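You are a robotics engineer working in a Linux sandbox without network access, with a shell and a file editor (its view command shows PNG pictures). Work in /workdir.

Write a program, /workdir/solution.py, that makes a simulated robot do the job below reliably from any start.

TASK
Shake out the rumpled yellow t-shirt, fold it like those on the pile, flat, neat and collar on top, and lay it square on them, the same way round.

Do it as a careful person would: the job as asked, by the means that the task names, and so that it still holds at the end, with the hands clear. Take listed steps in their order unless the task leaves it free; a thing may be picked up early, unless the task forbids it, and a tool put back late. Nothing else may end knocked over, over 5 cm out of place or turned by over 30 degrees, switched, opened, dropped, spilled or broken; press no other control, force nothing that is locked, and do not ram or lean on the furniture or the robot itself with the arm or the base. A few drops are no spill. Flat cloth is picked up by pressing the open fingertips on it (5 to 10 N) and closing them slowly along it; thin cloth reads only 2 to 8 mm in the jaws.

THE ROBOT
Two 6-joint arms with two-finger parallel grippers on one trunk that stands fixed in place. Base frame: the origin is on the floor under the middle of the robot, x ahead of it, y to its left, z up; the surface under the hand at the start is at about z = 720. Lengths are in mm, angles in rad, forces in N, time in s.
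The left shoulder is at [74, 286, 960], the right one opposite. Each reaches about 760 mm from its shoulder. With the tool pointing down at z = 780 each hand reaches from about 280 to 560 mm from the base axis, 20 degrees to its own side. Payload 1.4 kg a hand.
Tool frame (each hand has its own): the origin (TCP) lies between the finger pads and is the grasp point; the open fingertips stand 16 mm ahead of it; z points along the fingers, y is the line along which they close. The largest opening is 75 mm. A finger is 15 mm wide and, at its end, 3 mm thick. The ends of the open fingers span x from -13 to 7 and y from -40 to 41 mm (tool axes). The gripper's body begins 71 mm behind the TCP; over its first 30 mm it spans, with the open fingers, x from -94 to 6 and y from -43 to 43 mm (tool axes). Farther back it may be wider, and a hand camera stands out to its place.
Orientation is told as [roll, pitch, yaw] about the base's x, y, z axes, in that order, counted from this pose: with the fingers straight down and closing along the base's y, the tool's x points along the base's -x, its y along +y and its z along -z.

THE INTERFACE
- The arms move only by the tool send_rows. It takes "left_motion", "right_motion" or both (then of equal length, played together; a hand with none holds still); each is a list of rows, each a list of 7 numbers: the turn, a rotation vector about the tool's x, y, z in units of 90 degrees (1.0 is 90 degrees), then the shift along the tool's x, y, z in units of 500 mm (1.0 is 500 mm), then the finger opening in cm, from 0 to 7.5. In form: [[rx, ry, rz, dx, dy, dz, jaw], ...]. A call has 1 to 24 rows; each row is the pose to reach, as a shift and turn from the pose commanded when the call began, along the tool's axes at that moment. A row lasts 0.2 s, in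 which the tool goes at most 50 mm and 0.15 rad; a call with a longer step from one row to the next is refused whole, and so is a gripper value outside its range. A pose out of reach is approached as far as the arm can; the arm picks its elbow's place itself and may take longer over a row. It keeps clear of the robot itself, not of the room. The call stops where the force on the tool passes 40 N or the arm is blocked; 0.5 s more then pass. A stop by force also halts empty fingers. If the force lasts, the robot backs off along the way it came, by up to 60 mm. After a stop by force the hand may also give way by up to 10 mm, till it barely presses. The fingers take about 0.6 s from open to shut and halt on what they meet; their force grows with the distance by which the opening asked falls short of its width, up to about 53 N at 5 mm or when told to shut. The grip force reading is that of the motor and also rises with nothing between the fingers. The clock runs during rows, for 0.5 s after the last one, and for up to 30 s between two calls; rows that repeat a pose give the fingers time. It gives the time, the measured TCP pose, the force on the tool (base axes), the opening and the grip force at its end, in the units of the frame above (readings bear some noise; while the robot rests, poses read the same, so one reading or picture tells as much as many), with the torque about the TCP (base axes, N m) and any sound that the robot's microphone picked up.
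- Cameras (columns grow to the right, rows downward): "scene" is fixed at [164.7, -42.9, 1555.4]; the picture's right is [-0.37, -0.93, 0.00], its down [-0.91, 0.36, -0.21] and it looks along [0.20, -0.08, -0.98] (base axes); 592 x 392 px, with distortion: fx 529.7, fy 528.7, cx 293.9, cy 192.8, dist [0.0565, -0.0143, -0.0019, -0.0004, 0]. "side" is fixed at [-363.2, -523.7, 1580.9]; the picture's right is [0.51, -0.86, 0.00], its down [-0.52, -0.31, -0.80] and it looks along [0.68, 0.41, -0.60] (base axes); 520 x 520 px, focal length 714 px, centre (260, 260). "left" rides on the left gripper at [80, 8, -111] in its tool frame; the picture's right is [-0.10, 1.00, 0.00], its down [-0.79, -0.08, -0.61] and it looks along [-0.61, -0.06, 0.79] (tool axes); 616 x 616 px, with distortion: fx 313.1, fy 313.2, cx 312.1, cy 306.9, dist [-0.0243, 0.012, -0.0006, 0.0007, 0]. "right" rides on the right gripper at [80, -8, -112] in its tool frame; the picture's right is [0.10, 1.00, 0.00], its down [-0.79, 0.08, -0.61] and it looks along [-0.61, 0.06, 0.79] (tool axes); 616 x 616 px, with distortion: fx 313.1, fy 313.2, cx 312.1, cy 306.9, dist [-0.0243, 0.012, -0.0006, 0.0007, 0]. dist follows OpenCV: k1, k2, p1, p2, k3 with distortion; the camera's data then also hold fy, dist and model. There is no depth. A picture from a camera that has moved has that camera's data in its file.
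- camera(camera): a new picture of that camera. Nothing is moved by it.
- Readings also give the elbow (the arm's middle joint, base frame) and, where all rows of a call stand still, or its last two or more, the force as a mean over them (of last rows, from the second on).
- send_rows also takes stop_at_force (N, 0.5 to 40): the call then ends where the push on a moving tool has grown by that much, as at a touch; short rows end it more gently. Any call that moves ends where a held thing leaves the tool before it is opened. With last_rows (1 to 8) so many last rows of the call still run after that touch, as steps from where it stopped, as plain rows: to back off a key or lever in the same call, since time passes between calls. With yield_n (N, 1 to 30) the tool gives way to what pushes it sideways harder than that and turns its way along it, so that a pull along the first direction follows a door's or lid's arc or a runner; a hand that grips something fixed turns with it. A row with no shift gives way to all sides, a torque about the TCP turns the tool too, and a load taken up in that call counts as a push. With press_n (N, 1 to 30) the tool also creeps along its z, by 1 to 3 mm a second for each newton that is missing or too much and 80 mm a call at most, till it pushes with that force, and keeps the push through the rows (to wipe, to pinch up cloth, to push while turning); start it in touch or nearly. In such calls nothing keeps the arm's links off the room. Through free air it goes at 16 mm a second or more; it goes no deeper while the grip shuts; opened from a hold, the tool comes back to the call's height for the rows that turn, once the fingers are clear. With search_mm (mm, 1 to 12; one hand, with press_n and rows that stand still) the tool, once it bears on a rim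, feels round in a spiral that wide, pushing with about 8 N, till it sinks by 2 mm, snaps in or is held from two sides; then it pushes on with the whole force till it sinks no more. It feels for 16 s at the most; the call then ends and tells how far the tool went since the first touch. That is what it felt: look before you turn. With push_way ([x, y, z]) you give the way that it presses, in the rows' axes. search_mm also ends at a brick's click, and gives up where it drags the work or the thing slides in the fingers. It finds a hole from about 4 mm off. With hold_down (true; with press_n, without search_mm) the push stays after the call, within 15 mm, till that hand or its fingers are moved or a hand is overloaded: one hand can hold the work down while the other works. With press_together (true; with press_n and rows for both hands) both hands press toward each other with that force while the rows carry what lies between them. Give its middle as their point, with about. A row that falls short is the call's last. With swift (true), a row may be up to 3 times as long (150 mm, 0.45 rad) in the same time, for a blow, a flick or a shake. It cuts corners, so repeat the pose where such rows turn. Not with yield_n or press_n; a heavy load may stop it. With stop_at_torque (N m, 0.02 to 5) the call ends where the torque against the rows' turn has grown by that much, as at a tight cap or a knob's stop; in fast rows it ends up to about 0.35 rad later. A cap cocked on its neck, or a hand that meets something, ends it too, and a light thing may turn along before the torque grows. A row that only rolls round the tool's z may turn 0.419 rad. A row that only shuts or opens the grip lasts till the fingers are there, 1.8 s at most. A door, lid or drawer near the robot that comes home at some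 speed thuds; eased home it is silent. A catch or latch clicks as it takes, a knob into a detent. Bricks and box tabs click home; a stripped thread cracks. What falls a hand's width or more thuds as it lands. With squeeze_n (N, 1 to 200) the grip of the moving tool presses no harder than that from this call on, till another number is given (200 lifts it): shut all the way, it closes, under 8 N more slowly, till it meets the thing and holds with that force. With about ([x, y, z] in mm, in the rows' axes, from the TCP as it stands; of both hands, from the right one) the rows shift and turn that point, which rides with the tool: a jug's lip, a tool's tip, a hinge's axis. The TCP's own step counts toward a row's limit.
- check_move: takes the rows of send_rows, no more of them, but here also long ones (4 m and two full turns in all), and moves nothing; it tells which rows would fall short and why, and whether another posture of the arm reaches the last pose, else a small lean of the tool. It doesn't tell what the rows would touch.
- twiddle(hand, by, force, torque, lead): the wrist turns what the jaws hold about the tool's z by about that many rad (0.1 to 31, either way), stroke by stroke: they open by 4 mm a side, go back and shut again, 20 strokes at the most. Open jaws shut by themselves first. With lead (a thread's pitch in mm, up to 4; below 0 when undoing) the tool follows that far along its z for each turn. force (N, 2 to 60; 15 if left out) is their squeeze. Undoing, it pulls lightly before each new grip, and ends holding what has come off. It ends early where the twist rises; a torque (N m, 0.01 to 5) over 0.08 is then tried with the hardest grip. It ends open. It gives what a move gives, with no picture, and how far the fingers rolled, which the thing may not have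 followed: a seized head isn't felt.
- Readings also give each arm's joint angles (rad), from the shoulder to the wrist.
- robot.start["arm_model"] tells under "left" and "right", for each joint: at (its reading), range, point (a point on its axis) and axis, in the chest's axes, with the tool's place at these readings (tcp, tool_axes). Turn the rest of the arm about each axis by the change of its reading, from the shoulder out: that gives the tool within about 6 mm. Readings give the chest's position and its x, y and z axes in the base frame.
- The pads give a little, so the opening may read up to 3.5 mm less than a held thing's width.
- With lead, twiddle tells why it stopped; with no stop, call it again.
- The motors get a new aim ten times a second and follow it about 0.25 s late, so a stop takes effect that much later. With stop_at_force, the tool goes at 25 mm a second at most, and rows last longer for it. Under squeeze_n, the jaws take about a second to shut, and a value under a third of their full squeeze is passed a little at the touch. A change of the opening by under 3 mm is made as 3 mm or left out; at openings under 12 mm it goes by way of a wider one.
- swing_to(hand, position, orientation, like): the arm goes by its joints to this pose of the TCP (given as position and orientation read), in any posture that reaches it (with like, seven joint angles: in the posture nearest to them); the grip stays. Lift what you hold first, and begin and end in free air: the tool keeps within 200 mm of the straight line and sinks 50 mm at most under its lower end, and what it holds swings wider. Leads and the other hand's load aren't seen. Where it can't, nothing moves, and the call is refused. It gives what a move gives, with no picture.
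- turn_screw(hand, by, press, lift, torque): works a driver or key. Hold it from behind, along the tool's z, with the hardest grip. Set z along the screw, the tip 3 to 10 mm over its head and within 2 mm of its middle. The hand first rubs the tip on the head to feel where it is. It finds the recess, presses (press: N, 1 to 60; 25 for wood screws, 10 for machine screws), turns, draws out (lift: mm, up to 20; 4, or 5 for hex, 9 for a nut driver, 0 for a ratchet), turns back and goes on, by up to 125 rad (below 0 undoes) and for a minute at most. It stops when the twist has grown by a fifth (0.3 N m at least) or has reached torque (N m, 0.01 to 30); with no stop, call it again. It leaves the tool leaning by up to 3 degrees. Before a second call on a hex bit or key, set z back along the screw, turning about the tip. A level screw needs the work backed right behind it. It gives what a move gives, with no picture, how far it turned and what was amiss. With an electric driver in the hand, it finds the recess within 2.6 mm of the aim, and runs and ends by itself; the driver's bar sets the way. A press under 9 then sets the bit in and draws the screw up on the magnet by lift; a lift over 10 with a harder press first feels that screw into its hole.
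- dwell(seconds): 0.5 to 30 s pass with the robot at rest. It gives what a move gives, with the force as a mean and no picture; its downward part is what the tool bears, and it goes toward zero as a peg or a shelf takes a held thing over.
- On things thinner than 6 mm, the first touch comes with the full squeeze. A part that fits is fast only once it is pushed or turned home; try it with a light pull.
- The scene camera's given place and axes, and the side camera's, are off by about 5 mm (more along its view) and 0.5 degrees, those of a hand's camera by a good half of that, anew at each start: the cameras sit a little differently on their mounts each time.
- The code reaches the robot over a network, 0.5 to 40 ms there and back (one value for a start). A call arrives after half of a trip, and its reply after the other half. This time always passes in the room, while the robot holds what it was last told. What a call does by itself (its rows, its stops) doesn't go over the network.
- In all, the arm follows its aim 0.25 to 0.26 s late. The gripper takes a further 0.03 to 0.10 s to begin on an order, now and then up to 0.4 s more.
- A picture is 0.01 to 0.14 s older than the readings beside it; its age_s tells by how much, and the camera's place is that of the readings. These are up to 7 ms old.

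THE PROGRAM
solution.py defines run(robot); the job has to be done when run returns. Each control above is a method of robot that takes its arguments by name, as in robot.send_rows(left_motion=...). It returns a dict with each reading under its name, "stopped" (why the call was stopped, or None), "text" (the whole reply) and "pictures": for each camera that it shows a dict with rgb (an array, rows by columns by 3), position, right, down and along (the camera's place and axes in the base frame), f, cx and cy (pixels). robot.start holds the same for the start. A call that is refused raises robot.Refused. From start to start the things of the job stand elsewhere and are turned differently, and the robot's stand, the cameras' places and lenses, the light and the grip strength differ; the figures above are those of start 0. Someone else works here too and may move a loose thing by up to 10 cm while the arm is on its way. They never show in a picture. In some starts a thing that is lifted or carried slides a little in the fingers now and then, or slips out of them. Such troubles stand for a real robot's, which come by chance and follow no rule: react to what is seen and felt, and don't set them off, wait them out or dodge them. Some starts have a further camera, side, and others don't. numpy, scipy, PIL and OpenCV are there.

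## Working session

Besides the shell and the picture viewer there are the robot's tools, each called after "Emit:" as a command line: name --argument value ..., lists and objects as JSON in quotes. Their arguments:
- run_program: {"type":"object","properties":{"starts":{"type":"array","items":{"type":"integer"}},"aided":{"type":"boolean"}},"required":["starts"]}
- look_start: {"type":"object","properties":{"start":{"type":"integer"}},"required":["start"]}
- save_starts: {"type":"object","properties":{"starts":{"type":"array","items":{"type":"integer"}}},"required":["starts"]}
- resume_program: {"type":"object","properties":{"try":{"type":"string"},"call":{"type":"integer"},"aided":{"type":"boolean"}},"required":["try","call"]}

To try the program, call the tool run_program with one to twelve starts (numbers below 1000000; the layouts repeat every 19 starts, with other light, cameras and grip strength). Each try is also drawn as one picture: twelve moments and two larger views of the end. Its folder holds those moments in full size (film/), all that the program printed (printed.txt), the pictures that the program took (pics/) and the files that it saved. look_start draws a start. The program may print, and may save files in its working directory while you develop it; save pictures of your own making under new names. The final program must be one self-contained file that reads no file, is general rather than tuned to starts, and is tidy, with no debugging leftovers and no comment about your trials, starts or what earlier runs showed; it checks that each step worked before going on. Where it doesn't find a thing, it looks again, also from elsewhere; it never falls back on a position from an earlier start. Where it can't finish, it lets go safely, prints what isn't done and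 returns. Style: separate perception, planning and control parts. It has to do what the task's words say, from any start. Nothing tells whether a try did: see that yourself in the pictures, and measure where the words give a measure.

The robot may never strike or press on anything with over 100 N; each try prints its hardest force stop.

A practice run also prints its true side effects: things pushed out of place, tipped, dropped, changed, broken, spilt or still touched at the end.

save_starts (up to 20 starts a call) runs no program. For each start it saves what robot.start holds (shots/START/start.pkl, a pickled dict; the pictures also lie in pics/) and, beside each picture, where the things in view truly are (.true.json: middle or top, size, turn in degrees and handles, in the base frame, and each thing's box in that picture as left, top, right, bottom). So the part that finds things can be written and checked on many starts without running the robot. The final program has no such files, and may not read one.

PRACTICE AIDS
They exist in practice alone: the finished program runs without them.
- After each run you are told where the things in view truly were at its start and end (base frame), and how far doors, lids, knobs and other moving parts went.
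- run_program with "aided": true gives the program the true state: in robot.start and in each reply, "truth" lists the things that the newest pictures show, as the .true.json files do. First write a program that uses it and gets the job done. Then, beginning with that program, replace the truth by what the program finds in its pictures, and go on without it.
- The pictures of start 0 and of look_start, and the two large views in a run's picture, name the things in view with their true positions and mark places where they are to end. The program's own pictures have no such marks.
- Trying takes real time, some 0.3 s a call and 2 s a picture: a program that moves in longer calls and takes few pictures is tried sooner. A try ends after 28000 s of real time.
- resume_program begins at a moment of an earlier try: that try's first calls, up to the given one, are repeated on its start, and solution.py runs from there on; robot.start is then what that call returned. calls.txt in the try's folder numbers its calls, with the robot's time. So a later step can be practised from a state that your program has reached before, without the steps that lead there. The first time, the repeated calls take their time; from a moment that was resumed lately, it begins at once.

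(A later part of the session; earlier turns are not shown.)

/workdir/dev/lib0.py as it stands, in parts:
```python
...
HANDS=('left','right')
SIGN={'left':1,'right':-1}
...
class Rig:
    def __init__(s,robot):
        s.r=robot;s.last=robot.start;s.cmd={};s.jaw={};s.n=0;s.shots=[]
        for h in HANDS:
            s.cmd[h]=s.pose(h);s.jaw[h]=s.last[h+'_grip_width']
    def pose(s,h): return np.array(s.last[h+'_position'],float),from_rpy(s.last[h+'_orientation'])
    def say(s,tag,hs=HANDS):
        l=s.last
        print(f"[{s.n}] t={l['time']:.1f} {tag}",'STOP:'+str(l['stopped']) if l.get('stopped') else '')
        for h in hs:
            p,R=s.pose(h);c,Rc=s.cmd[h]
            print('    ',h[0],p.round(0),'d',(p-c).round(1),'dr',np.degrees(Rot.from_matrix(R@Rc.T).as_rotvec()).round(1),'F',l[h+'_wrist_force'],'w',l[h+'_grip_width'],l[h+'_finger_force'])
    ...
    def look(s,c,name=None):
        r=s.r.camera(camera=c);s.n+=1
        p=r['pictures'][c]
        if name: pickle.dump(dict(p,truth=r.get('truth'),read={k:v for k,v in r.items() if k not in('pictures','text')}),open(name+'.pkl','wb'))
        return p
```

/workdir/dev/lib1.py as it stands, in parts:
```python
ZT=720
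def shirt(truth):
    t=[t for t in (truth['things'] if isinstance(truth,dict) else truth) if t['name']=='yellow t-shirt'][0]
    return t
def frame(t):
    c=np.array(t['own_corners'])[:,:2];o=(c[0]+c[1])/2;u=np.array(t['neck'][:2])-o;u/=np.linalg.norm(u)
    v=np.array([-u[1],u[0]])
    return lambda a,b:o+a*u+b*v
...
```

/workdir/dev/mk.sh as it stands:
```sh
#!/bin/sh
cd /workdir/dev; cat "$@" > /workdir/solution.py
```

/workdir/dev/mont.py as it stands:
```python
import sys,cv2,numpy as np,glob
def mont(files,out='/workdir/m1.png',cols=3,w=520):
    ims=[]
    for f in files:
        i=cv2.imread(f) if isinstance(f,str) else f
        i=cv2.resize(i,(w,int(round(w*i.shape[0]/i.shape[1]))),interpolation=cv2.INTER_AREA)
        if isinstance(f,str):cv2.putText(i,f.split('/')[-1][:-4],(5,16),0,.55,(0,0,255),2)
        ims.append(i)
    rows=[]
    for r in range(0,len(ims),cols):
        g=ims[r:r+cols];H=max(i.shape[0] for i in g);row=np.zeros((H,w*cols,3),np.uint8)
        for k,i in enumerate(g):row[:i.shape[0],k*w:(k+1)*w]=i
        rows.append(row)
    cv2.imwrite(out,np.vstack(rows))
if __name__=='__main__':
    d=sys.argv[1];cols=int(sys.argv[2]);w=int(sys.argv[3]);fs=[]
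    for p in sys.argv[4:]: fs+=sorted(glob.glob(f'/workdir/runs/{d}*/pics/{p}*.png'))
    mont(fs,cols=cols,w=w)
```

```bash
cd /workdir/dev; cat > lib2.py <<'EOF'
import numpy as np, cv2, time, pickle, builtins
from scipy.spatial.transform import Rotation as Rot
_log=open('log.txt','w')
def print(*a): builtins.print(*a,file=_log);_log.flush()
T0=time.time()
R0=np.diag([-1.,1,-1]);HANDS=('left','right');SIGN={'left':1,'right':-1};ZT=720
def Rz(a): c,s=np.cos(np.radians(a)),np.sin(np.radians(a));return np.array([[c,-s,0],[s,c,0],[0,0,1]])
def Ry(a): c,s=np.cos(np.radians(a)),np.sin(np.radians(a));return np.array([[c,0,s],[0,1,0],[-s,0,c]])
def Rx(a): c,s=np.cos(np.radians(a)),np.sin(np.radians(a));return np.array([[1,0,0],[0,c,-s],[0,s,c]])
def rpy(R): return Rot.from_matrix(R@R0.T).as_euler('xyz')
def from_rpy(o): return Rot.from_euler('xyz',o).as_matrix()@R0
def need_tilt(r,z,roll):
    t=np.radians(np.arange(0,86,.5));e=44*np.cos(np.radians(roll))
    wr=r-256*np.sin(t)+e*np.cos(t)-20;wz=z+256*np.cos(t)+e*np.sin(t)-960
    d=np.hypot(wr,wz);c=(d*d-264**2-252.2**2)/(2*264*252.2);el=np.arccos(np.clip(c,-1,1))
    sh=np.arctan2(wr,wz)-np.arctan2(252.2*np.sin(el),264+252.2*np.cos(el))
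    j4=np.pi-t-(sh+el+.24)
    ok=(d<503)&(j4<1.45)
    return np.degrees(t[np.argmax(ok)]) if ok.any() else np.degrees(t[np.argmin(d)])
def grip_pose(h,tip,yaw,extra=None):
    tip=np.array(tip,float);d=tip[:2]-[60,SIGN[h]*300];az=np.degrees(np.arctan2(d[1],d[0]));r=np.hypot(*d)
    roll=np.clip(yaw-az,-108,108)
    tilt=need_tilt(r,tip[2],roll)
    if tip[2]>1050: tilt=max(tilt,min(62,(tip[2]-1050)*.4))
    inward=np.clip((285-tip[0])*.26,0,32)*np.clip((930-tip[2])/90,0,1)
    R=Ry(inward)@Rz(az)@Ry(-tilt)@Rz(roll)@R0
    if extra is not None:R=extra@R
    return tip-16*R[:,2],R
class Rig:
    def __init__(s,robot):
        s.r=robot;s.last=robot.start;s.cmd={};s.jaw={};s.yaw={};s.n=0
        for h in HANDS:
            s.cmd[h]=s.pose(h);s.jaw[h]=s.last[h+'_grip_width'];s.yaw[h]=np.degrees(s.last[h+'_orientation'][2])
            if s.jaw[h]<14:s.jaw[h]=0
    def pose(s,h): return np.array(s.last[h+'_position'],float),from_rpy(s.last[h+'_orientation'])
    def tip(s,h): p,R=s.cmd[h];return p+16*R[:,2]
    def mtip(s,h): p,R=s.pose(h);return p+16*R[:,2]
    def say(s,tag,hs=HANDS):
        l=s.last;o=f"[{s.n}] t={l['time']:.1f} {tag}"
        for h in hs:
            p,R=s.pose(h);c,Rc=s.cmd[h]
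            o+=f" |{h[0]} {s.mtip(h).round(0)} d{(p-c).round(0)} dr{np.degrees(Rot.from_matrix(R@Rc.T).magnitude()):.1f} F{np.round(l[h+'_wrist_force'])} w{l[h+'_grip_width']} {l[h+'_finger_force']}"
        print(o.replace('. ',' ').replace('.]',']').replace('  ',' '))
    def rows(s,h,path):
        p0,Q=s.cmd[h]
        return [[float(x) for x in np.r_[Rot.from_matrix(Q.T@R).as_rotvec()/(np.pi/2),Q.T@(p-p0)/500,j/10]] for p,R,j in path]
    def play(s,paths,**k):
        n=len(next(iter(paths.values())))
        for i in range(0,n,24):
            s.last=s.r.send_rows(**{h+'_motion':s.rows(h,p[i:i+24]) for h,p in paths.items()},**k);s.n+=1
            for h,p in paths.items():
                e=p[i:i+24][-1];s.cmd[h]=(e[0],e[1]);s.jaw[h]=e[2]
            ex=[l for l in s.last['text'].split('\n') if not l.startswith(('left_','right_','chest','time','left joints','right joints'))]
            if ex: print('   !',' '.join(ex)[:300])
            if s.last.get('stopped') or 'short' in s.last['text']:
                for h in paths:s.cmd[h]=s.pose(h)
                return False
        return True
    def plan(s,way,step=40,hold=0,turn=.13):
        """way: {hand:[(tip,yaw[,extra]),...]}"""
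        out={h:[] for h in way};cur={h:(s.tip(h),s.yaw[h]) for h in way}
        off={h:Rot.from_matrix(s.cmd[h][1]@grip_pose(h,*cur[h])[1].T).as_rotvec() for h in way}
        prev={h:s.cmd[h] for h in way}
        for i in range(len(next(iter(way.values())))):
            nx={};ex={}
            for h in way:
                w=way[h][i];nx[h]=(np.array(w[0],float),cur[h][1] if w[1] is None else w[1]);ex[h]=np.radians(w[2]) if len(w)>2 else np.zeros(3)
            def at(h,t): return grip_pose(h,cur[h][0]+t*(nx[h][0]-cur[h][0]),cur[h][1]+t*(nx[h][1]-cur[h][1]),Rot.from_rotvec(off[h]+t*(ex[h]-off[h])).as_matrix())
            ts=np.linspace(0,1,13);cost=np.zeros(12)
            for h in way:
                ps=[at(h,t) for t in ts]
                cost=np.maximum(cost,[max(np.linalg.norm(a[0]-b[0])/step,Rot.from_matrix(a[1]@b[1].T).magnitude()/turn) for a,b in zip(ps,ps[1:])])
            c=np.r_[0,np.cumsum(cost+1e-6)];n=int(np.ceil(c[-1]))
            for t in np.interp(np.arange(1,n+1)/n*c[-1],c,ts):
                for h in way: out[h].append((*at(h,t),s.jaw[h]))
            cur=nx;off=ex
        for h in way: out[h]+=[out[h][-1]]*hold;s.yaw[h]=cur[h][1]
        return out
    def go(s,way,step=40,hold=0,turn=.13,jaw=None,**k):
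        if jaw is not None:
            for h in way:s.jaw[h]=jaw
        return s.play(s.plan(way,step,hold,turn),**k)
    def grip(s,hs,jaw,**k): return s.play({h:[(*s.cmd[h],jaw)] for h in hs},**k)
    def look(s,c,name=None):
        r=s.r.camera(camera=c);s.n+=1
        p=r['pictures'][c];s.truth=r.get('truth')
        return p
    def press(s,h,force=6,rows=4):
        p,R=s.cmd[h]
        s.play({h:[(p,R,s.jaw[h])]*rows},press_n=force,push_way=[float(x) for x in R.T@[0,0,-1]])
    def shut(s,hs,step=7):
        n=int(np.ceil((max(s.jaw[h] for h in hs)-12)/step))
        s.play({h:[(s.cmd[h][0]+[0,0,-.3*(k+1)],s.cmd[h][1],j) for k,j in enumerate(list(np.linspace(s.jaw[h],12,n+1)[1:])+[0,0,0])] for h in hs})
    def rise(s,hs,dz=35):
        s.play({h:[(s.cmd[h][0]+[0,0,dz*k/3],s.cmd[h][1],s.jaw[h]) for k in (1,2,3)] for h in hs})
        for h in hs:
            e=s.pose(h)[0][2]-s.cmd[h][0][2]+2;s.cmd[h]=(s.cmd[h][0]+[0,0,e],s.cmd[h][1])
def pinch(g,spec,opening=36,force=6,top=ZT+4,pics=True):
    g.go({h:[(np.r_[xy,top+45],yaw)] for h,(xy,yaw) in spec.items()},jaw=opening,step=48)
    g.go({h:[(np.r_[xy,top+2],yaw)] for h,(xy,yaw) in spec.items()},step=25);g.say('down',spec)
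    for h in spec:
        g.press(h,force);g.say('press',[h])
        if pics:g.look(h)
        g.shut([h]);g.say('shut',[h])
    g.rise(list(spec));g.say('up',spec)
    if pics:
        for h in spec:g.look(h)
def park(g,hs=HANDS):
    g.go({h:[(g.tip(h)*[1,1,0]+[0,0,max(g.tip(h)[2],820)],None),([250,SIGN[h]*560,900],SIGN[h]*45)] for h in hs},step=48,turn=.145)
def shirt(truth): return [t for t in truth if t['name']=='yellow t-shirt'][0]
def frame(t):
    c=np.array(t['own_corners'])[:,:2];o=(c[0]+c[1])/2;u=np.array(t['neck'][:2])-o;u/=np.linalg.norm(u)
    v=np.array([-u[1],u[0]])
    return lambda a,b:o+a*u+b*v
def tell(g,tag,side=False):
    g.look('scene');t=shirt(g.truth);print('TRUTH',g.n,tag,str({k:v for k,v in t.items() if k not in('name','box','corners')}).replace('.0',''),'real',round(time.time()-T0))
    if side:g.look('side')
    return t
def unit(v): return np.asarray(v,float)/np.linalg.norm(v)
EOF
cat > e4.py <<'EOF'
def run(robot):
    g=Rig(robot);tr=robot.start['truth']
    t=shirt(tr);F=frame(t);cy=t['centre'][1];cx=t['centre'][0]
    pile=max((x for x in tr if x['name'].startswith('folded')),key=lambda x:x['centre'][2])['centre']
    yc=pile[1]+398
    sg=1 if cy<10 else -1
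    S,H=('left','right') if sg>0 else ('right','left')
    park(g,[S])
    pinch(g,{H:(F(16,sg*158),0)})
    tip=F(336,sg*252);d=g.tip(H)[:2]-tip
    g.go({H:[(np.r_[tip+(Rz(sg*a)@np.r_[d,0])[:2]*.97,z],sg*a) for a,z in((15,770),(30,790),(48,790))]},step=35);g.say('arc',[H])
    t=tell(g,'arc');c=np.array(t['own_corners'])[:,:2];tip=c[3 if sg>0 else 2]
    pinch(g,{S:(tip,-sg*14)})
    yh=yc-sg*(225-16);ys=yc+sg*(333-225)
    def both(x,z,dz=90,dx=0): return {H:([x,yh,z],sg*85),S:([x+dx,ys,z+dz],sg*85)}
    def seq(l,**k): g.go({h:[w[h] for w in l] for h in HANDS},**k)
    a,b=g.tip(H),g.tip(S)
    mid={H:([360,(a[1]+yh)/2,880],sg*65),S:([490,(a[1]+yh)/2+sg*290,950],sg*40)}
    seq([mid,both(400,1050),both(400,1180)]);g.say('high');tell(g,'high',1)
    for k in range(1):
        seq([both(450,1180),both(360,1180),both(450,1180),both(400,1180)],step=48,hold=3)
    g.say('shaken');tell(g,'shaken',1)
    if abs(cx-434)<2 or abs(cx-428)<2:
        seq([both(290,1175)],step=30,hold=3);g.say('near');tell(g,'near')
        seq([both(320,1130),both(490,970),both(650,810)],step=30);g.say('laid');tell(g,'laid',1)
        seq([both(630,790,dx=-20),both(600,770,70,-60),both(585,738,10,-92)],step=25);g.say('folded')
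    else:
        seq([both(620,1175)],step=30,hold=3);g.say('far');tell(g,'far')
        seq([both(590,1130),both(420,970),both(270,830),both(250,800,70,-20)],step=30);g.say('laid');tell(g,'laid',1)
        seq([both(300,790,dx=10),both(340,775,70,50),both(365,738,10,92)],step=25);g.say('folded')
    tell(g,'held',1)
    g.grip(HANDS,25);park(g);tell(g,'A',1)
EOF
./mk.sh lib2.py e4.py
```

```text
(no output)
```

Emit:
run_program --starts '[3,2,22,7]' --aided true

```text
start 3: the program crashed; ended at 51 s after 33 calls; force stops 0; side effects: paint tee is still touched; picture: runs/006_start3/film.png
truly, at the start (base frame, mm): yellow t-shirt middle [434.0, 25.0, 722.0], its own corners (two of the hem, then the upper outer ends) [[200.0, 187.0, 722.0], [206.0, -146.0, 722.0], [554.0, -225.0, 723.0], [544.0, 279.0, 723.0]], the middle of its top edge [637.0, 29.0, 722.0], 100% lying open; folded yellow t-shirt middle [371.0, -388.0, 751.0], turned -89.0 degrees; folded yellow t-shirt middle [369.0, -385.0, 730.0], turned -91.0 degrees; checked tea towel middle [364.0, 460.0, 733.0], its own corners [[203.0, 354.0, 721.0], [487.0, 313.0, 721.0], [517.0, 566.0, 721.0], [240.0, 579.0, 721.0]], 48% lying open
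truly, at the end (base frame, mm): yellow t-shirt middle [416.0, 186.0, 737.0], its own corners (two of the hem, then the upper outer ends) [[476.0, 259.0, 722.0], [575.0, 238.0, 745.0], [346.0, 115.0, 758.0], [285.0, 241.0, 721.0]], the middle of its top edge [339.0, 202.0, 722.0], 41% lying open; folded yellow t-shirt middle [369.0, -385.0, 730.0], turned -91.0 degrees; folded yellow t-shirt middle [371.0, -388.0, 751.0], turned -89.0 degrees; checked tea towel middle [364.0, 460.0, 733.0], its own corners [[203.0, 354.0, 721.0], [487.0, 313.0, 721.0], [517.0, 566.0, 721.0], [240.0, 579.0, 721.0]], 48% lying open
Traceback (most recent call last):
  File "solution.py", line 151, in run
    g.grip(HANDS,25);park(g);tell(g,'A',1)
                     ~~~~^^^
  File "solution.py", line 109, in park
    g.go({h:[(g.tip(h)*[1,1,0]+[0,0,max(g.tip(h)[2],820)],None),([250,SIGN[h]*560,900],SIGN[h]*45)] for h in hs},step=48,turn=.145)
    ~~~~^^^^^^^^^^^^^^^^^^^^^^^^^^^^^^^^^^^^^^^^^^^^^^^^^^^^^^^^^^^^^^^^^^^^^^^^^^^^^^^^^^^^^^^^^^^^^^^^^^^^^^^^^^^^^^^^^^^^^^^^^^^
  File "solution.py", line 82, in go
    return s.play(s.plan(way,step,hold,turn),**k)
           ~~~~~~^^^^^^^^^^^^^^^^^^^^^^^^^^^^^^^^
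  File "solution.py", line 50, in play
    s.last=s.r.send_rows(**{h+'_motion':s.rows(h,p[i:i+24]) for h,p in paths.items()},**k);s.n+=1
           ~~~~~~~~~~~~~^^^^^^^^^^^^^^^^^^^^^^^^^^^^^^^^^^^^^^^^^^^^^^^^^^^^^^^^^^^^^^^^^^
Refused: row 4 steps farther than a row can; nothing moved

start 2: the program ran to its end; ended at 55 s after 35 calls; force stops 0; side effects: none; picture: runs/006_start2/film.png
truly, at the start (base frame, mm): yellow t-shirt middle [428.0, -19.0, 722.0], its own corners (two of the hem, then the upper outer ends) [[202.0, 154.0, 722.0], [192.0, -179.0, 722.0], [535.0, -275.0, 722.0], [550.0, 229.0, 723.0]], the middle of its top edge [631.0, -25.0, 722.0], 100% lying open; folded yellow t-shirt middle [371.0, -438.0, 751.0], turned -89.0 degrees; folded yellow t-shirt middle [369.0, -435.0, 730.0], turned -91.0 degrees; checked tea towel middle [364.0, 410.0, 733.0], its own corners [[203.0, 304.0, 721.0], [487.0, 263.0, 721.0], [517.0, 516.0, 721.0], [240.0, 529.0, 721.0]], 48% lying open
truly, at the end (base frame, mm): yellow t-shirt middle [513.0, -60.0, 728.0], its own corners (two of the hem, then the upper outer ends) [[587.0, -274.0, 722.0], [431.0, -249.0, 722.0], [316.0, 7.0, 722.0], [492.0, 65.0, 745.0]], the middle of its top edge [538.0, 122.0, 726.0], 69% lying open; folded yellow t-shirt middle [371.0, -438.0, 751.0], turned -89.0 degrees; folded yellow t-shirt middle [369.0, -435.0, 730.0], turned -91.0 degrees; checked tea towel middle [364.0, 410.0, 733.0], its own corners [[203.0, 304.0, 721.0], [487.0, 263.0, 721.0], [517.0, 516.0, 721.0], [240.0, 529.0, 721.0]], 48% lying open

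start 22: the program crashed; ended at 46 s after 33 calls; force stops 0; side effects: none; picture: runs/006_start22/film.png
truly, at the start (base frame, mm): yellow t-shirt middle [434.0, 25.0, 722.0], its own corners (two of the hem, then the upper outer ends) [[200.0, 187.0, 722.0], [206.0, -146.0, 722.0], [554.0, -225.0, 723.0], [544.0, 279.0, 723.0]], the middle of its top edge [637.0, 29.0, 722.0], 100% lying open; folded yellow t-shirt middle [371.0, -388.0, 751.0], turned -89.0 degrees; folded yellow t-shirt middle [369.0, -385.0, 730.0], turned -91.0 degrees
truly, at the end (base frame, mm): yellow t-shirt middle [416.0, 205.0, 737.0], its own corners (two of the hem, then the upper outer ends) [[477.0, 251.0, 727.0], [576.0, 235.0, 750.0], [351.0, 156.0, 762.0], [318.0, 261.0, 721.0]], the middle of its top edge [339.0, 151.0, 722.0], 36% lying open; folded yellow t-shirt middle [369.0, -385.0, 730.0], turned -91.0 degrees; folded yellow t-shirt middle [371.0, -388.0, 751.0], turned -89.0 degrees; checked tea towel middle [364.0, 460.0, 733.0], its own corners [[203.0, 354.0, 721.0], [487.0, 313.0, 721.0], [517.0, 566.0, 721.0], [240.0, 579.0, 721.0]], 48% lying open
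Traceback (most recent call last):
  File "solution.py", line 151, in run
    g.grip(HANDS,25);park(g);tell(g,'A',1)
                     ~~~~^^^
  File "solution.py", line 109, in park
    g.go({h:[(g.tip(h)*[1,1,0]+[0,0,max(g.tip(h)[2],820)],None),([250,SIGN[h]*560,900],SIGN[h]*45)] for h in hs},step=48,turn=.145)
    ~~~~^^^^^^^^^^^^^^^^^^^^^^^^^^^^^^^^^^^^^^^^^^^^^^^^^^^^^^^^^^^^^^^^^^^^^^^^^^^^^^^^^^^^^^^^^^^^^^^^^^^^^^^^^^^^^^^^^^^^^^^^^^^
  File "solution.py", line 82, in go
    return s.play(s.plan(way,step,hold,turn),**k)
           ~~~~~~^^^^^^^^^^^^^^^^^^^^^^^^^^^^^^^^
  File "solution.py", line 50, in play
    s.last=s.r.send_rows(**{h+'_motion':s.rows(h,p[i:i+24]) for h,p in paths.items()},**k);s.n+=1
           ~~~~~~~~~~~~~^^^^^^^^^^^^^^^^^^^^^^^^^^^^^^^^^^^^^^^^^^^^^^^^^^^^^^^^^^^^^^^^^^
Refused: row 4 steps farther than a row can; nothing moved

start 7: the program ran to its end; ended at 60 s after 35 calls; force stops 0; side effects: none; picture: runs/006_start7/film.png
truly, at the start (base frame, mm): yellow t-shirt middle [403.0, -28.0, 722.0], its own corners (two of the hem, then the upper outer ends) [[169.0, 135.0, 722.0], [174.0, -198.0, 722.0], [522.0, -279.0, 723.0], [514.0, 226.0, 723.0]], the middle of its top edge [606.0, -25.0, 722.0], 100% lying open; folded yellow t-shirt middle [371.0, -438.0, 751.0], turned -89.0 degrees; folded yellow t-shirt middle [369.0, -435.0, 730.0], turned -91.0 degrees; checked tea towel middle [364.0, 410.0, 733.0], its own corners [[203.0, 304.0, 721.0], [487.0, 263.0, 721.0], [517.0, 516.0, 721.0], [240.0, 529.0, 721.0]], 48% lying open
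truly, at the end (base frame, mm): yellow t-shirt middle [401.0, 11.0, 730.0], its own corners (two of the hem, then the upper outer ends) [[307.0, 180.0, 722.0], [191.0, -128.0, 722.0], [558.0, -163.0, 722.0], [361.0, 148.0, 738.0]], the middle of its top edge [531.0, 86.0, 722.0], 64% lying open; folded yellow t-shirt middle [371.0, -438.0, 751.0], turned -89.0 degrees; folded yellow t-shirt middle [369.0, -435.0, 730.0], turned -91.0 degrees; checked tea towel middle [364.0, 410.0, 733.0], its own corners [[203.0, 304.0, 721.0], [487.0, 263.0, 721.0], [517.0, 516.0, 721.0], [240.0, 529.0, 721.0]], 48% lying open
```

```bash
cd /workdir; cat runs/006_start3/log.txt; grep -E "TRUTH|\!" runs/006_start7/log.txt | tail -8; grep -E "\!" runs/006_start2*/log.txt
```

```text
[3] t=5.9 down |l [ 223 -138 731] d[ 1 -1 5] dr0.2 F[ 2 -3 -1] w36.0 0.0
[4] t=7.2 press |l [ 223 -138 729] d[ 1 -1 3] dr0.3 F[0 1 5] w36.0 0.1
[6] t=15.1 shut |l [ 221 -137 729] d[-1 1 6] dr0.6 F[-1 2 5] w4.2 18.3
[7] t=16.2 up |l [ 222 -135 746] d[ 0 2 -2] dr0.7 F[ 3 -3 -1] w4.2 17.7
[9] t=18.7 arc |l [399 65 793] d[1 1 3] dr0.6 F[-2 3 0] w4.0 17.3
TRUTH 10 arc {'centre': [441, 32, 727], 'top_z': 807, 'own_corners': [[185, 166, 722], [388, 71, 796], [551, -230, 723], [525, 272, 722]], 'lies_open': 0.83, 'neck': [628, 26, 722]} real 309
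[12] t=22.3 down |r [ 552 -227 729] d[1 2 3] dr0.2 F[-4 -0 0] w36.0 0.1
[13] t=23.6 press |r [ 552 -229 722] d[ 1 1 -4] dr0.2 F[ 1 -0 3] w36.0 0.0
[15] t=31.2 shut |r [ 552 -227 722] d[ 1 3 -2] dr0.4 F[-1 1 4] w1.8 7.2
   ! stopped in row 3 (right hand): the held thing left the tool; the commanded pose is now the measured one
[16] t=32.5 up |r [ 550 -227 741] d[ 0 0 -2] dr0.0 F[-1 -1 0] w0.2 0.0
[18] t=37.7 high |l [ 398 222 1177] d[-2 3 -3] dr1.1 F[1 0 1] w4.0 16.0 |r [ 400 -99 1267] d[-0 -1 -3] dr0.3 F[-2 -0 -3] w0.2 0.0
TRUTH 19 high {'centre': [397, 205, 914], 'top_z': 1187, 'own_corners': [[464, 221, 881], [389, 235, 1171], [359, 162, 865], [401, 276, 721]], 'lies_open': 0.13, 'neck': [434, 197, 763]} real 502
[21] t=40.6 shaken |l [ 399 220 1181] d[-1 1 1] dr0.4 F[0 0 0] w4.0 15.8 |r [ 402 -98 1269] d[ 2 -0 -1] dr0.3 F[ 0 -0 -0] w0.2 0.1
TRUTH 22 shaken {'centre': [394, 203, 916], 'top_z': 1191, 'own_corners': [[490, 238, 891], [389, 233, 1175], [368, 145, 867], [355, 233, 721]], 'lies_open': 0.14, 'neck': [435, 240, 768]} real 519
[24] t=42.6 near |l [ 288 219 1175] d[-2 -0 -0] dr0.2 F[ 0 1 -0] w4.0 15.7 |r [ 292 -100 1266] d[ 2 -2 1] dr0.5 F[0 0 1] w0.2 0.0
TRUTH 25 near {'centre': [294, 197, 911], 'top_z': 1186, 'own_corners': [[377, 217, 883], [280, 233, 1169], [261, 144, 861], [282, 240, 721]], 'lies_open': 0.13, 'neck': [339, 217, 763]} real 530
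[26] t=47.2 laid |l [647 217 817] d[-3 -2 7] dr0.8 F[-4 1 1] w3.8 15.7 |r [649 -97 898] d[-1 1 -2] dr0.5 F[-5 -1 -0] w0.2 0.1
TRUTH 27 laid {'centre': [418, 185, 746], 'top_z': 830, 'own_corners': [[476, 259, 722], [638, 228, 819], [346, 115, 758], [285, 241, 721]], 'lies_open': 0.41, 'neck': [339, 202, 722]} real 554
[29] t=50.1 folded |l [589 222 746] d[4 3 8] dr1.4 F[ 4 -1 0] w3.8 15.2 |r [ 491 -101 741] d[-2 -3 -7] dr0.8 F[ 2 1 -1] w0.2 0.0
TRUTH 30 held {'centre': [415, 186, 737], 'top_z': 769, 'own_corners': [[476, 259, 722], [582, 233, 750], [346, 115, 758], [285, 241, 721]], 'lies_open': 0.41, 'neck': [339, 202, 722]} real 569
TRUTH 10 arc {'centre': [396, -19, 722], 'top_z': 727, 'own_corners': [[169, 152, 722], [161, -180, 722], [505, -274, 722], [516, 229, 721]], 'lies_open': 1, 'neck': [599, -24, 722]} real 286
   ! stopped in row 14 (left hand): the held thing left the tool; the commanded pose is now the measured one
TRUTH 19 high {'centre': [400, 11, 730], 'top_z': 767, 'own_corners': [[307, 180, 722], [191, -128, 722], [558, -163, 722], [356, 152, 737]], 'lies_open': 0.64, 'neck': [530, 87, 722]} real 446
TRUTH 22 shaken {'centre': [400, 11, 730], 'top_z': 767, 'own_corners': [[307, 180, 722], [191, -128, 722], [558, -163, 722], [356, 152, 737]], 'lies_open': 0.64, 'neck': [530, 87, 722]} real 454
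TRUTH 25 far {'centre': [400, 11, 730], 'top_z': 767, 'own_corners': [[307, 180, 722], [191, -128, 722], [558, -163, 722], [356, 152, 737]], 'lies_open': 0.64, 'neck': [530, 87, 722]} real 459
TRUTH 27 laid {'centre': [400, 11, 730], 'top_z': 767, 'own_corners': [[307, 180, 722], [191, -128, 722], [558, -163, 722], [356, 152, 737]], 'lies_open': 0.64, 'neck': [530, 87, 722]} real 464
TRUTH 30 held {'centre': [400, 11, 730], 'top_z': 767, 'own_corners': [[307, 180, 722], [191, -128, 722], [558, -163, 722], [356, 151, 738]], 'lies_open': 0.64, 'neck': [530, 87, 722]} real 471
TRUTH 34 A {'centre': [401, 11, 730], 'top_z': 767, 'own_corners': [[307, 180, 722], [191, -128, 722], [558, -163, 722], [361, 148, 738]], 'lies_open': 0.64, 'neck': [531, 86, 722]} real 512grep: warning: stray \ before !
grep: warning: stray \ before !
```

```bash
cd /workdir/dev; grep -hE "press|shut|up " ../runs/006_start2/log.txt ../runs/006_start22/log.txt ../runs/006_start7/log.txt; python3 -c "
from mont import mont
import glob
fs=[]
for s in (3,2,22,7):
    fs+=[f for f in sorted(glob.glob(f'../runs/006_start{s}/pics/*.png'))[4:] if 'left' in f or 'right' in f][:4]
import cv2
mont([cv2.imread(f)[130:400,160:460] for f in fs],'../m1.png',8,230)
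mont(sorted(glob.glob('../runs/006_start2/pics/*s[ci]*.png'))[2:],'../m2.png',5,360)"
```

```text
[4] t=7.4 press |r [219 145 728] d[ 1 -0 2] dr0.3 F[-2 -3 3] w36.0 0.1
[6] t=15.1 shut |r [217 146 728] d[-0 1 4] dr0.6 F[-0 -0 3] w2.5 9.7
[7] t=16.2 up |r [217 143 745] d[-0 -2 -2] dr0.8 F[-2 -4 0] w2.5 9.7
[13] t=23.4 press |l [541 228 722] d[ 1 -1 -4] dr0.4 F[0 0 3] w36.0 0.0
[15] t=30.6 shut |l [540 227 722] d[ 0 -2 -2] dr0.6 F[-1 0 3] w1.9 8.3
[16] t=31.8 up |l [537 228 741] d[-3 -0 -2] dr0.9 F[-4 0 1] w1.9 8.3
[4] t=7.2 press |l [ 223 -137 729] d[ 1 -0 3] dr0.2 F[-0 1 4] w36.1 0.8
[6] t=14.8 shut |l [ 221 -136 729] d[-1 1 6] dr0.5 F[-0 2 3] w4.2 15.9
[7] t=15.9 up |l [ 221 -135 745] d[-1 2 -2] dr0.6 F[ 0 -1 -1] w4.2 15.9
[13] t=23.4 press |r [ 554 -229 722] d[ 2 0 -4] dr0.4 F[-5 -1 2] w36.0 0.1
[15] t=26.6 shut |r [ 555 -227 722] d[ 2 1 -2] dr0.5 F[1 0 4] w0.0 40.5
[16] t=27.9 up |r [ 550 -228 740] d[-1 1 -2] dr0.8 F[3 1 0] w0.0 40.2
[4] t=7.6 press |r [187 129 733] d[2 2 7] dr0.4 F[ 0 -0 4] w35.8 0.0
[6] t=14.8 shut |r [185 129 733] d[-0 2 9] dr1.4 F[-0 -2 5] w0.0 39.0
[7] t=15.9 up |r [185 126 749] d[ 0 -0 -2] dr0.9 F[ 2 3 -1] w0.0 38.9
[13] t=23.1 press |l [516 230 722] d[-0 1 -4] dr0.4 F[-2 -0 3] w35.8 0.0
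[15] t=30.5 shut |l [515 227 722] d[-1 -2 -2] dr0.7 F[0 0 4] w2.2 9.3
[16] t=31.6 up |l [513 228 740] d[-3 -0 -2] dr0.7 F[1 0 0] w1.9 8.7
```

View /workdir/m1.png

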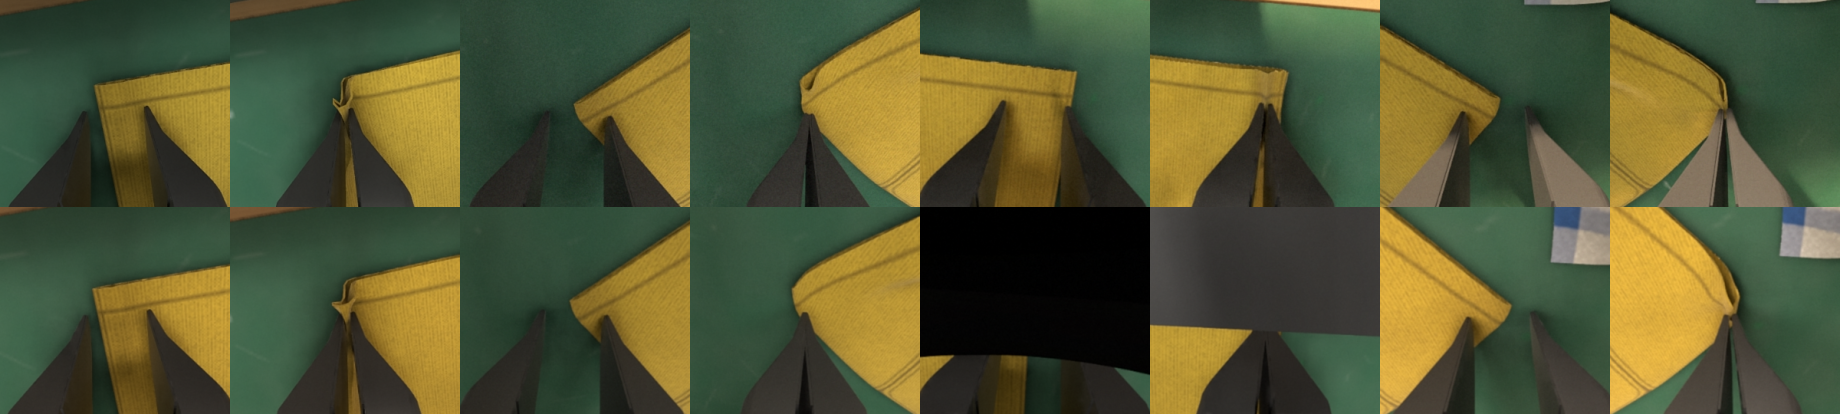

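View /workdir/m2.png

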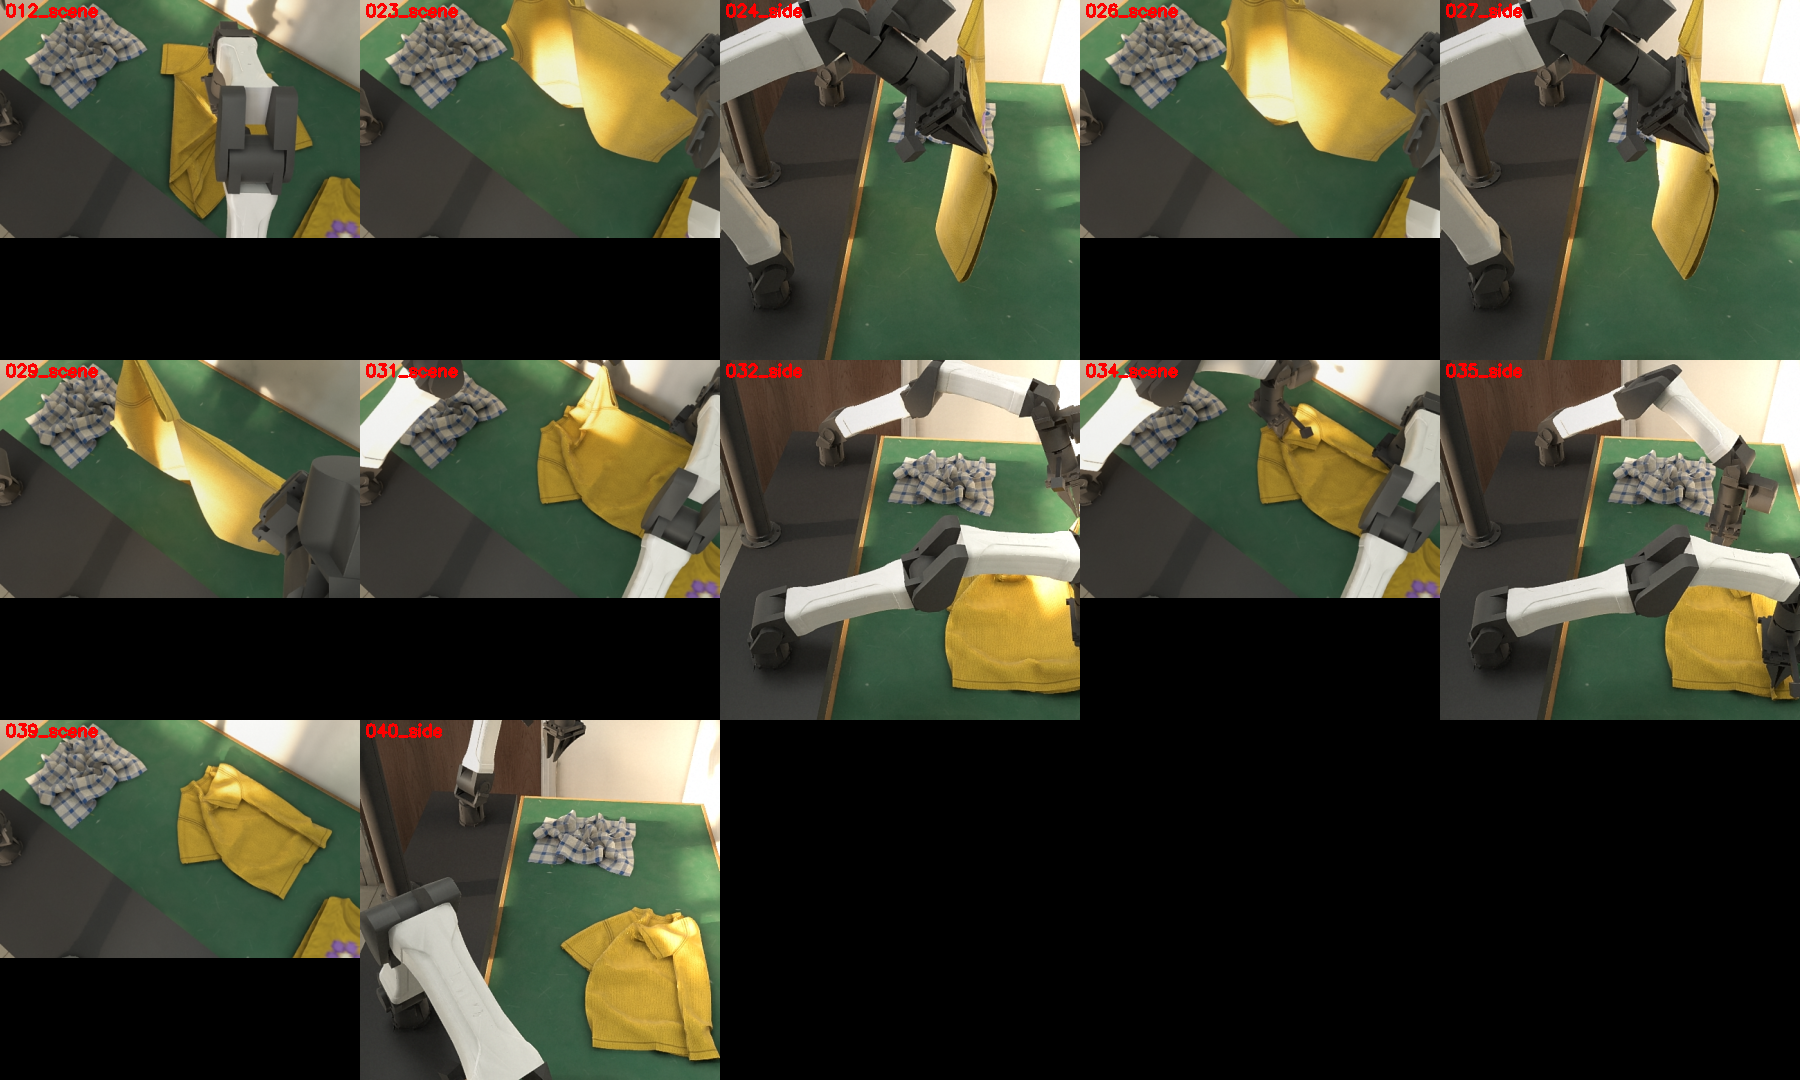

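```bash
cd /workdir/dev; python3 - <<'EOF'
s=open('lib2.py').read()
s=s.replace("""        n=len(next(iter(paths.values())))
        for i in range(0,n,24):""","""        if not k.get('swift'):
            out={h:[] for h in paths};prev={h:s.cmd[h] for h in paths}
            for i in range(len(next(iter(paths.values())))):
                m=int(np.ceil(max(1e-3,*[max(np.linalg.norm(paths[h][i][0]-prev[h][0])/49.5,Rot.from_matrix(paths[h][i][1]@prev[h][1].T).magnitude()/.148) for h in paths])))
                for h in paths:
                    a,b=prev[h],paths[h][i];rv=Rot.from_matrix(b[1]@a[1].T).as_rotvec()
                    out[h]+=[(a[0]+(b[0]-a[0])*j/m,Rot.from_rotvec(rv*j/m).as_matrix()@a[1],b[2]) for j in range(1,m+1)];prev[h]=b
            paths=out
        n=len(next(iter(paths.values())))
        for i in range(0,n,24):""")
s=s.replace("def pinch(g,spec,opening=36,force=6,top=ZT+4,pics=True):","def pinch(g,spec,opening=36,force=6,top=ZT+4,pics=True,mode=0):")
s=s.replace("g.shut([h]);g.say('shut',[h])","""if mode==0:g.shut([h])
        elif mode==1:g.grip([h],0)
        elif mode==2:g.grip([h],0,squeeze_n=45)
        elif mode==3:g.grip([h],0,press_n=force,push_way=[float(x) for x in g.cmd[h][1].T@[0,0,-1]])
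        g.say('shut',[h])""")
s+='''
LAY={422:0,421:1,428:2,434:3,456:4,435:5,396:6,403:7,466:8,437:9,401:10,554:11,384:12,415:13,394:14,397:15,546:16,460:17,302:18}
'''
open('lib2.py','w').write(s)
EOF
cat > e5.py <<'EOF'
def run(robot):
    g=Rig(robot);tr=robot.start['truth']
    t=shirt(tr);F=frame(t);cy=t['centre'][1];L=LAY[int(t['centre'][0])]
    opening,uh,mode,force={0:(45,60,1,7),1:(70,70,1,7),2:(45,50,2,7),3:(70,50,2,7),4:(55,35,3,7),5:(35,50,3,9),9:(55,50,1,10),17:(55,35,0,7)}[L]
    pile=max((x for x in tr if x['name'].startswith('folded')),key=lambda x:x['centre'][2])['centre']
    yc=pile[1]+398
    sg=1 if cy<0 else -1
    S,H=('left','right') if sg>0 else ('right','left')
    park(g,[S]);us=400
    pinch(g,{H:(F(uh,sg*92),0)},opening,force,mode=mode)
    sp=F(us,sg*92);d=g.tip(H)[:2]-sp
    g.go({H:[(np.r_[sp+(Rz(sg*a)@np.r_[d,0])[:2]*.97,z],sg*a) for a,z in((15,770),)]},step=35);g.say('arc',[H])
    tell(g,'arc')
    pinch(g,{S:(sp,0)},opening,force,mode=mode)
    yh=yc-sg*(225-uh);ys=yc+sg*(us-225-8)
    def both(x,z): return {H:([x,yh,z],sg*88),S:([x,ys,z],sg*88)}
    def seq(l,**k): g.go({h:[w[h] for w in l] for h in HANDS},**k)
    D=us-uh-10;ym=(g.tip(H)[1]+g.tip(S)[1])/2
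    def rotd(a,z,f):
        c=np.array([420,ym+(yc+sg*(us+uh-450)/2-ym)*f]);e=np.array([np.cos(np.radians(a)),sg*np.sin(np.radians(a))])*D/2
        return {H:(np.r_[c-e,z],sg*a),S:(np.r_[c+e,z],sg*a)}
    seq([rotd(20,830,0),rotd(40,940,.3),rotd(65,1040,.7),both(400,1110)]);g.say('high');tell(g,'high',1)
    seq([both(450,1110),both(360,1110),both(450,1110),both(380,1110),both(265,1100)],step=48,hold=3)
    g.say('near');tell(g,'near',1)
    seq([both(300,1055),both(450,905),both(590,770),both(620,740)],step=30);g.say('laid');tell(g,'laid',1)
    g.grip(HANDS,40);park(g);tell(g,'A',1)
EOF
./mk.sh lib2.py e5.py
```

```text
(no output)
```

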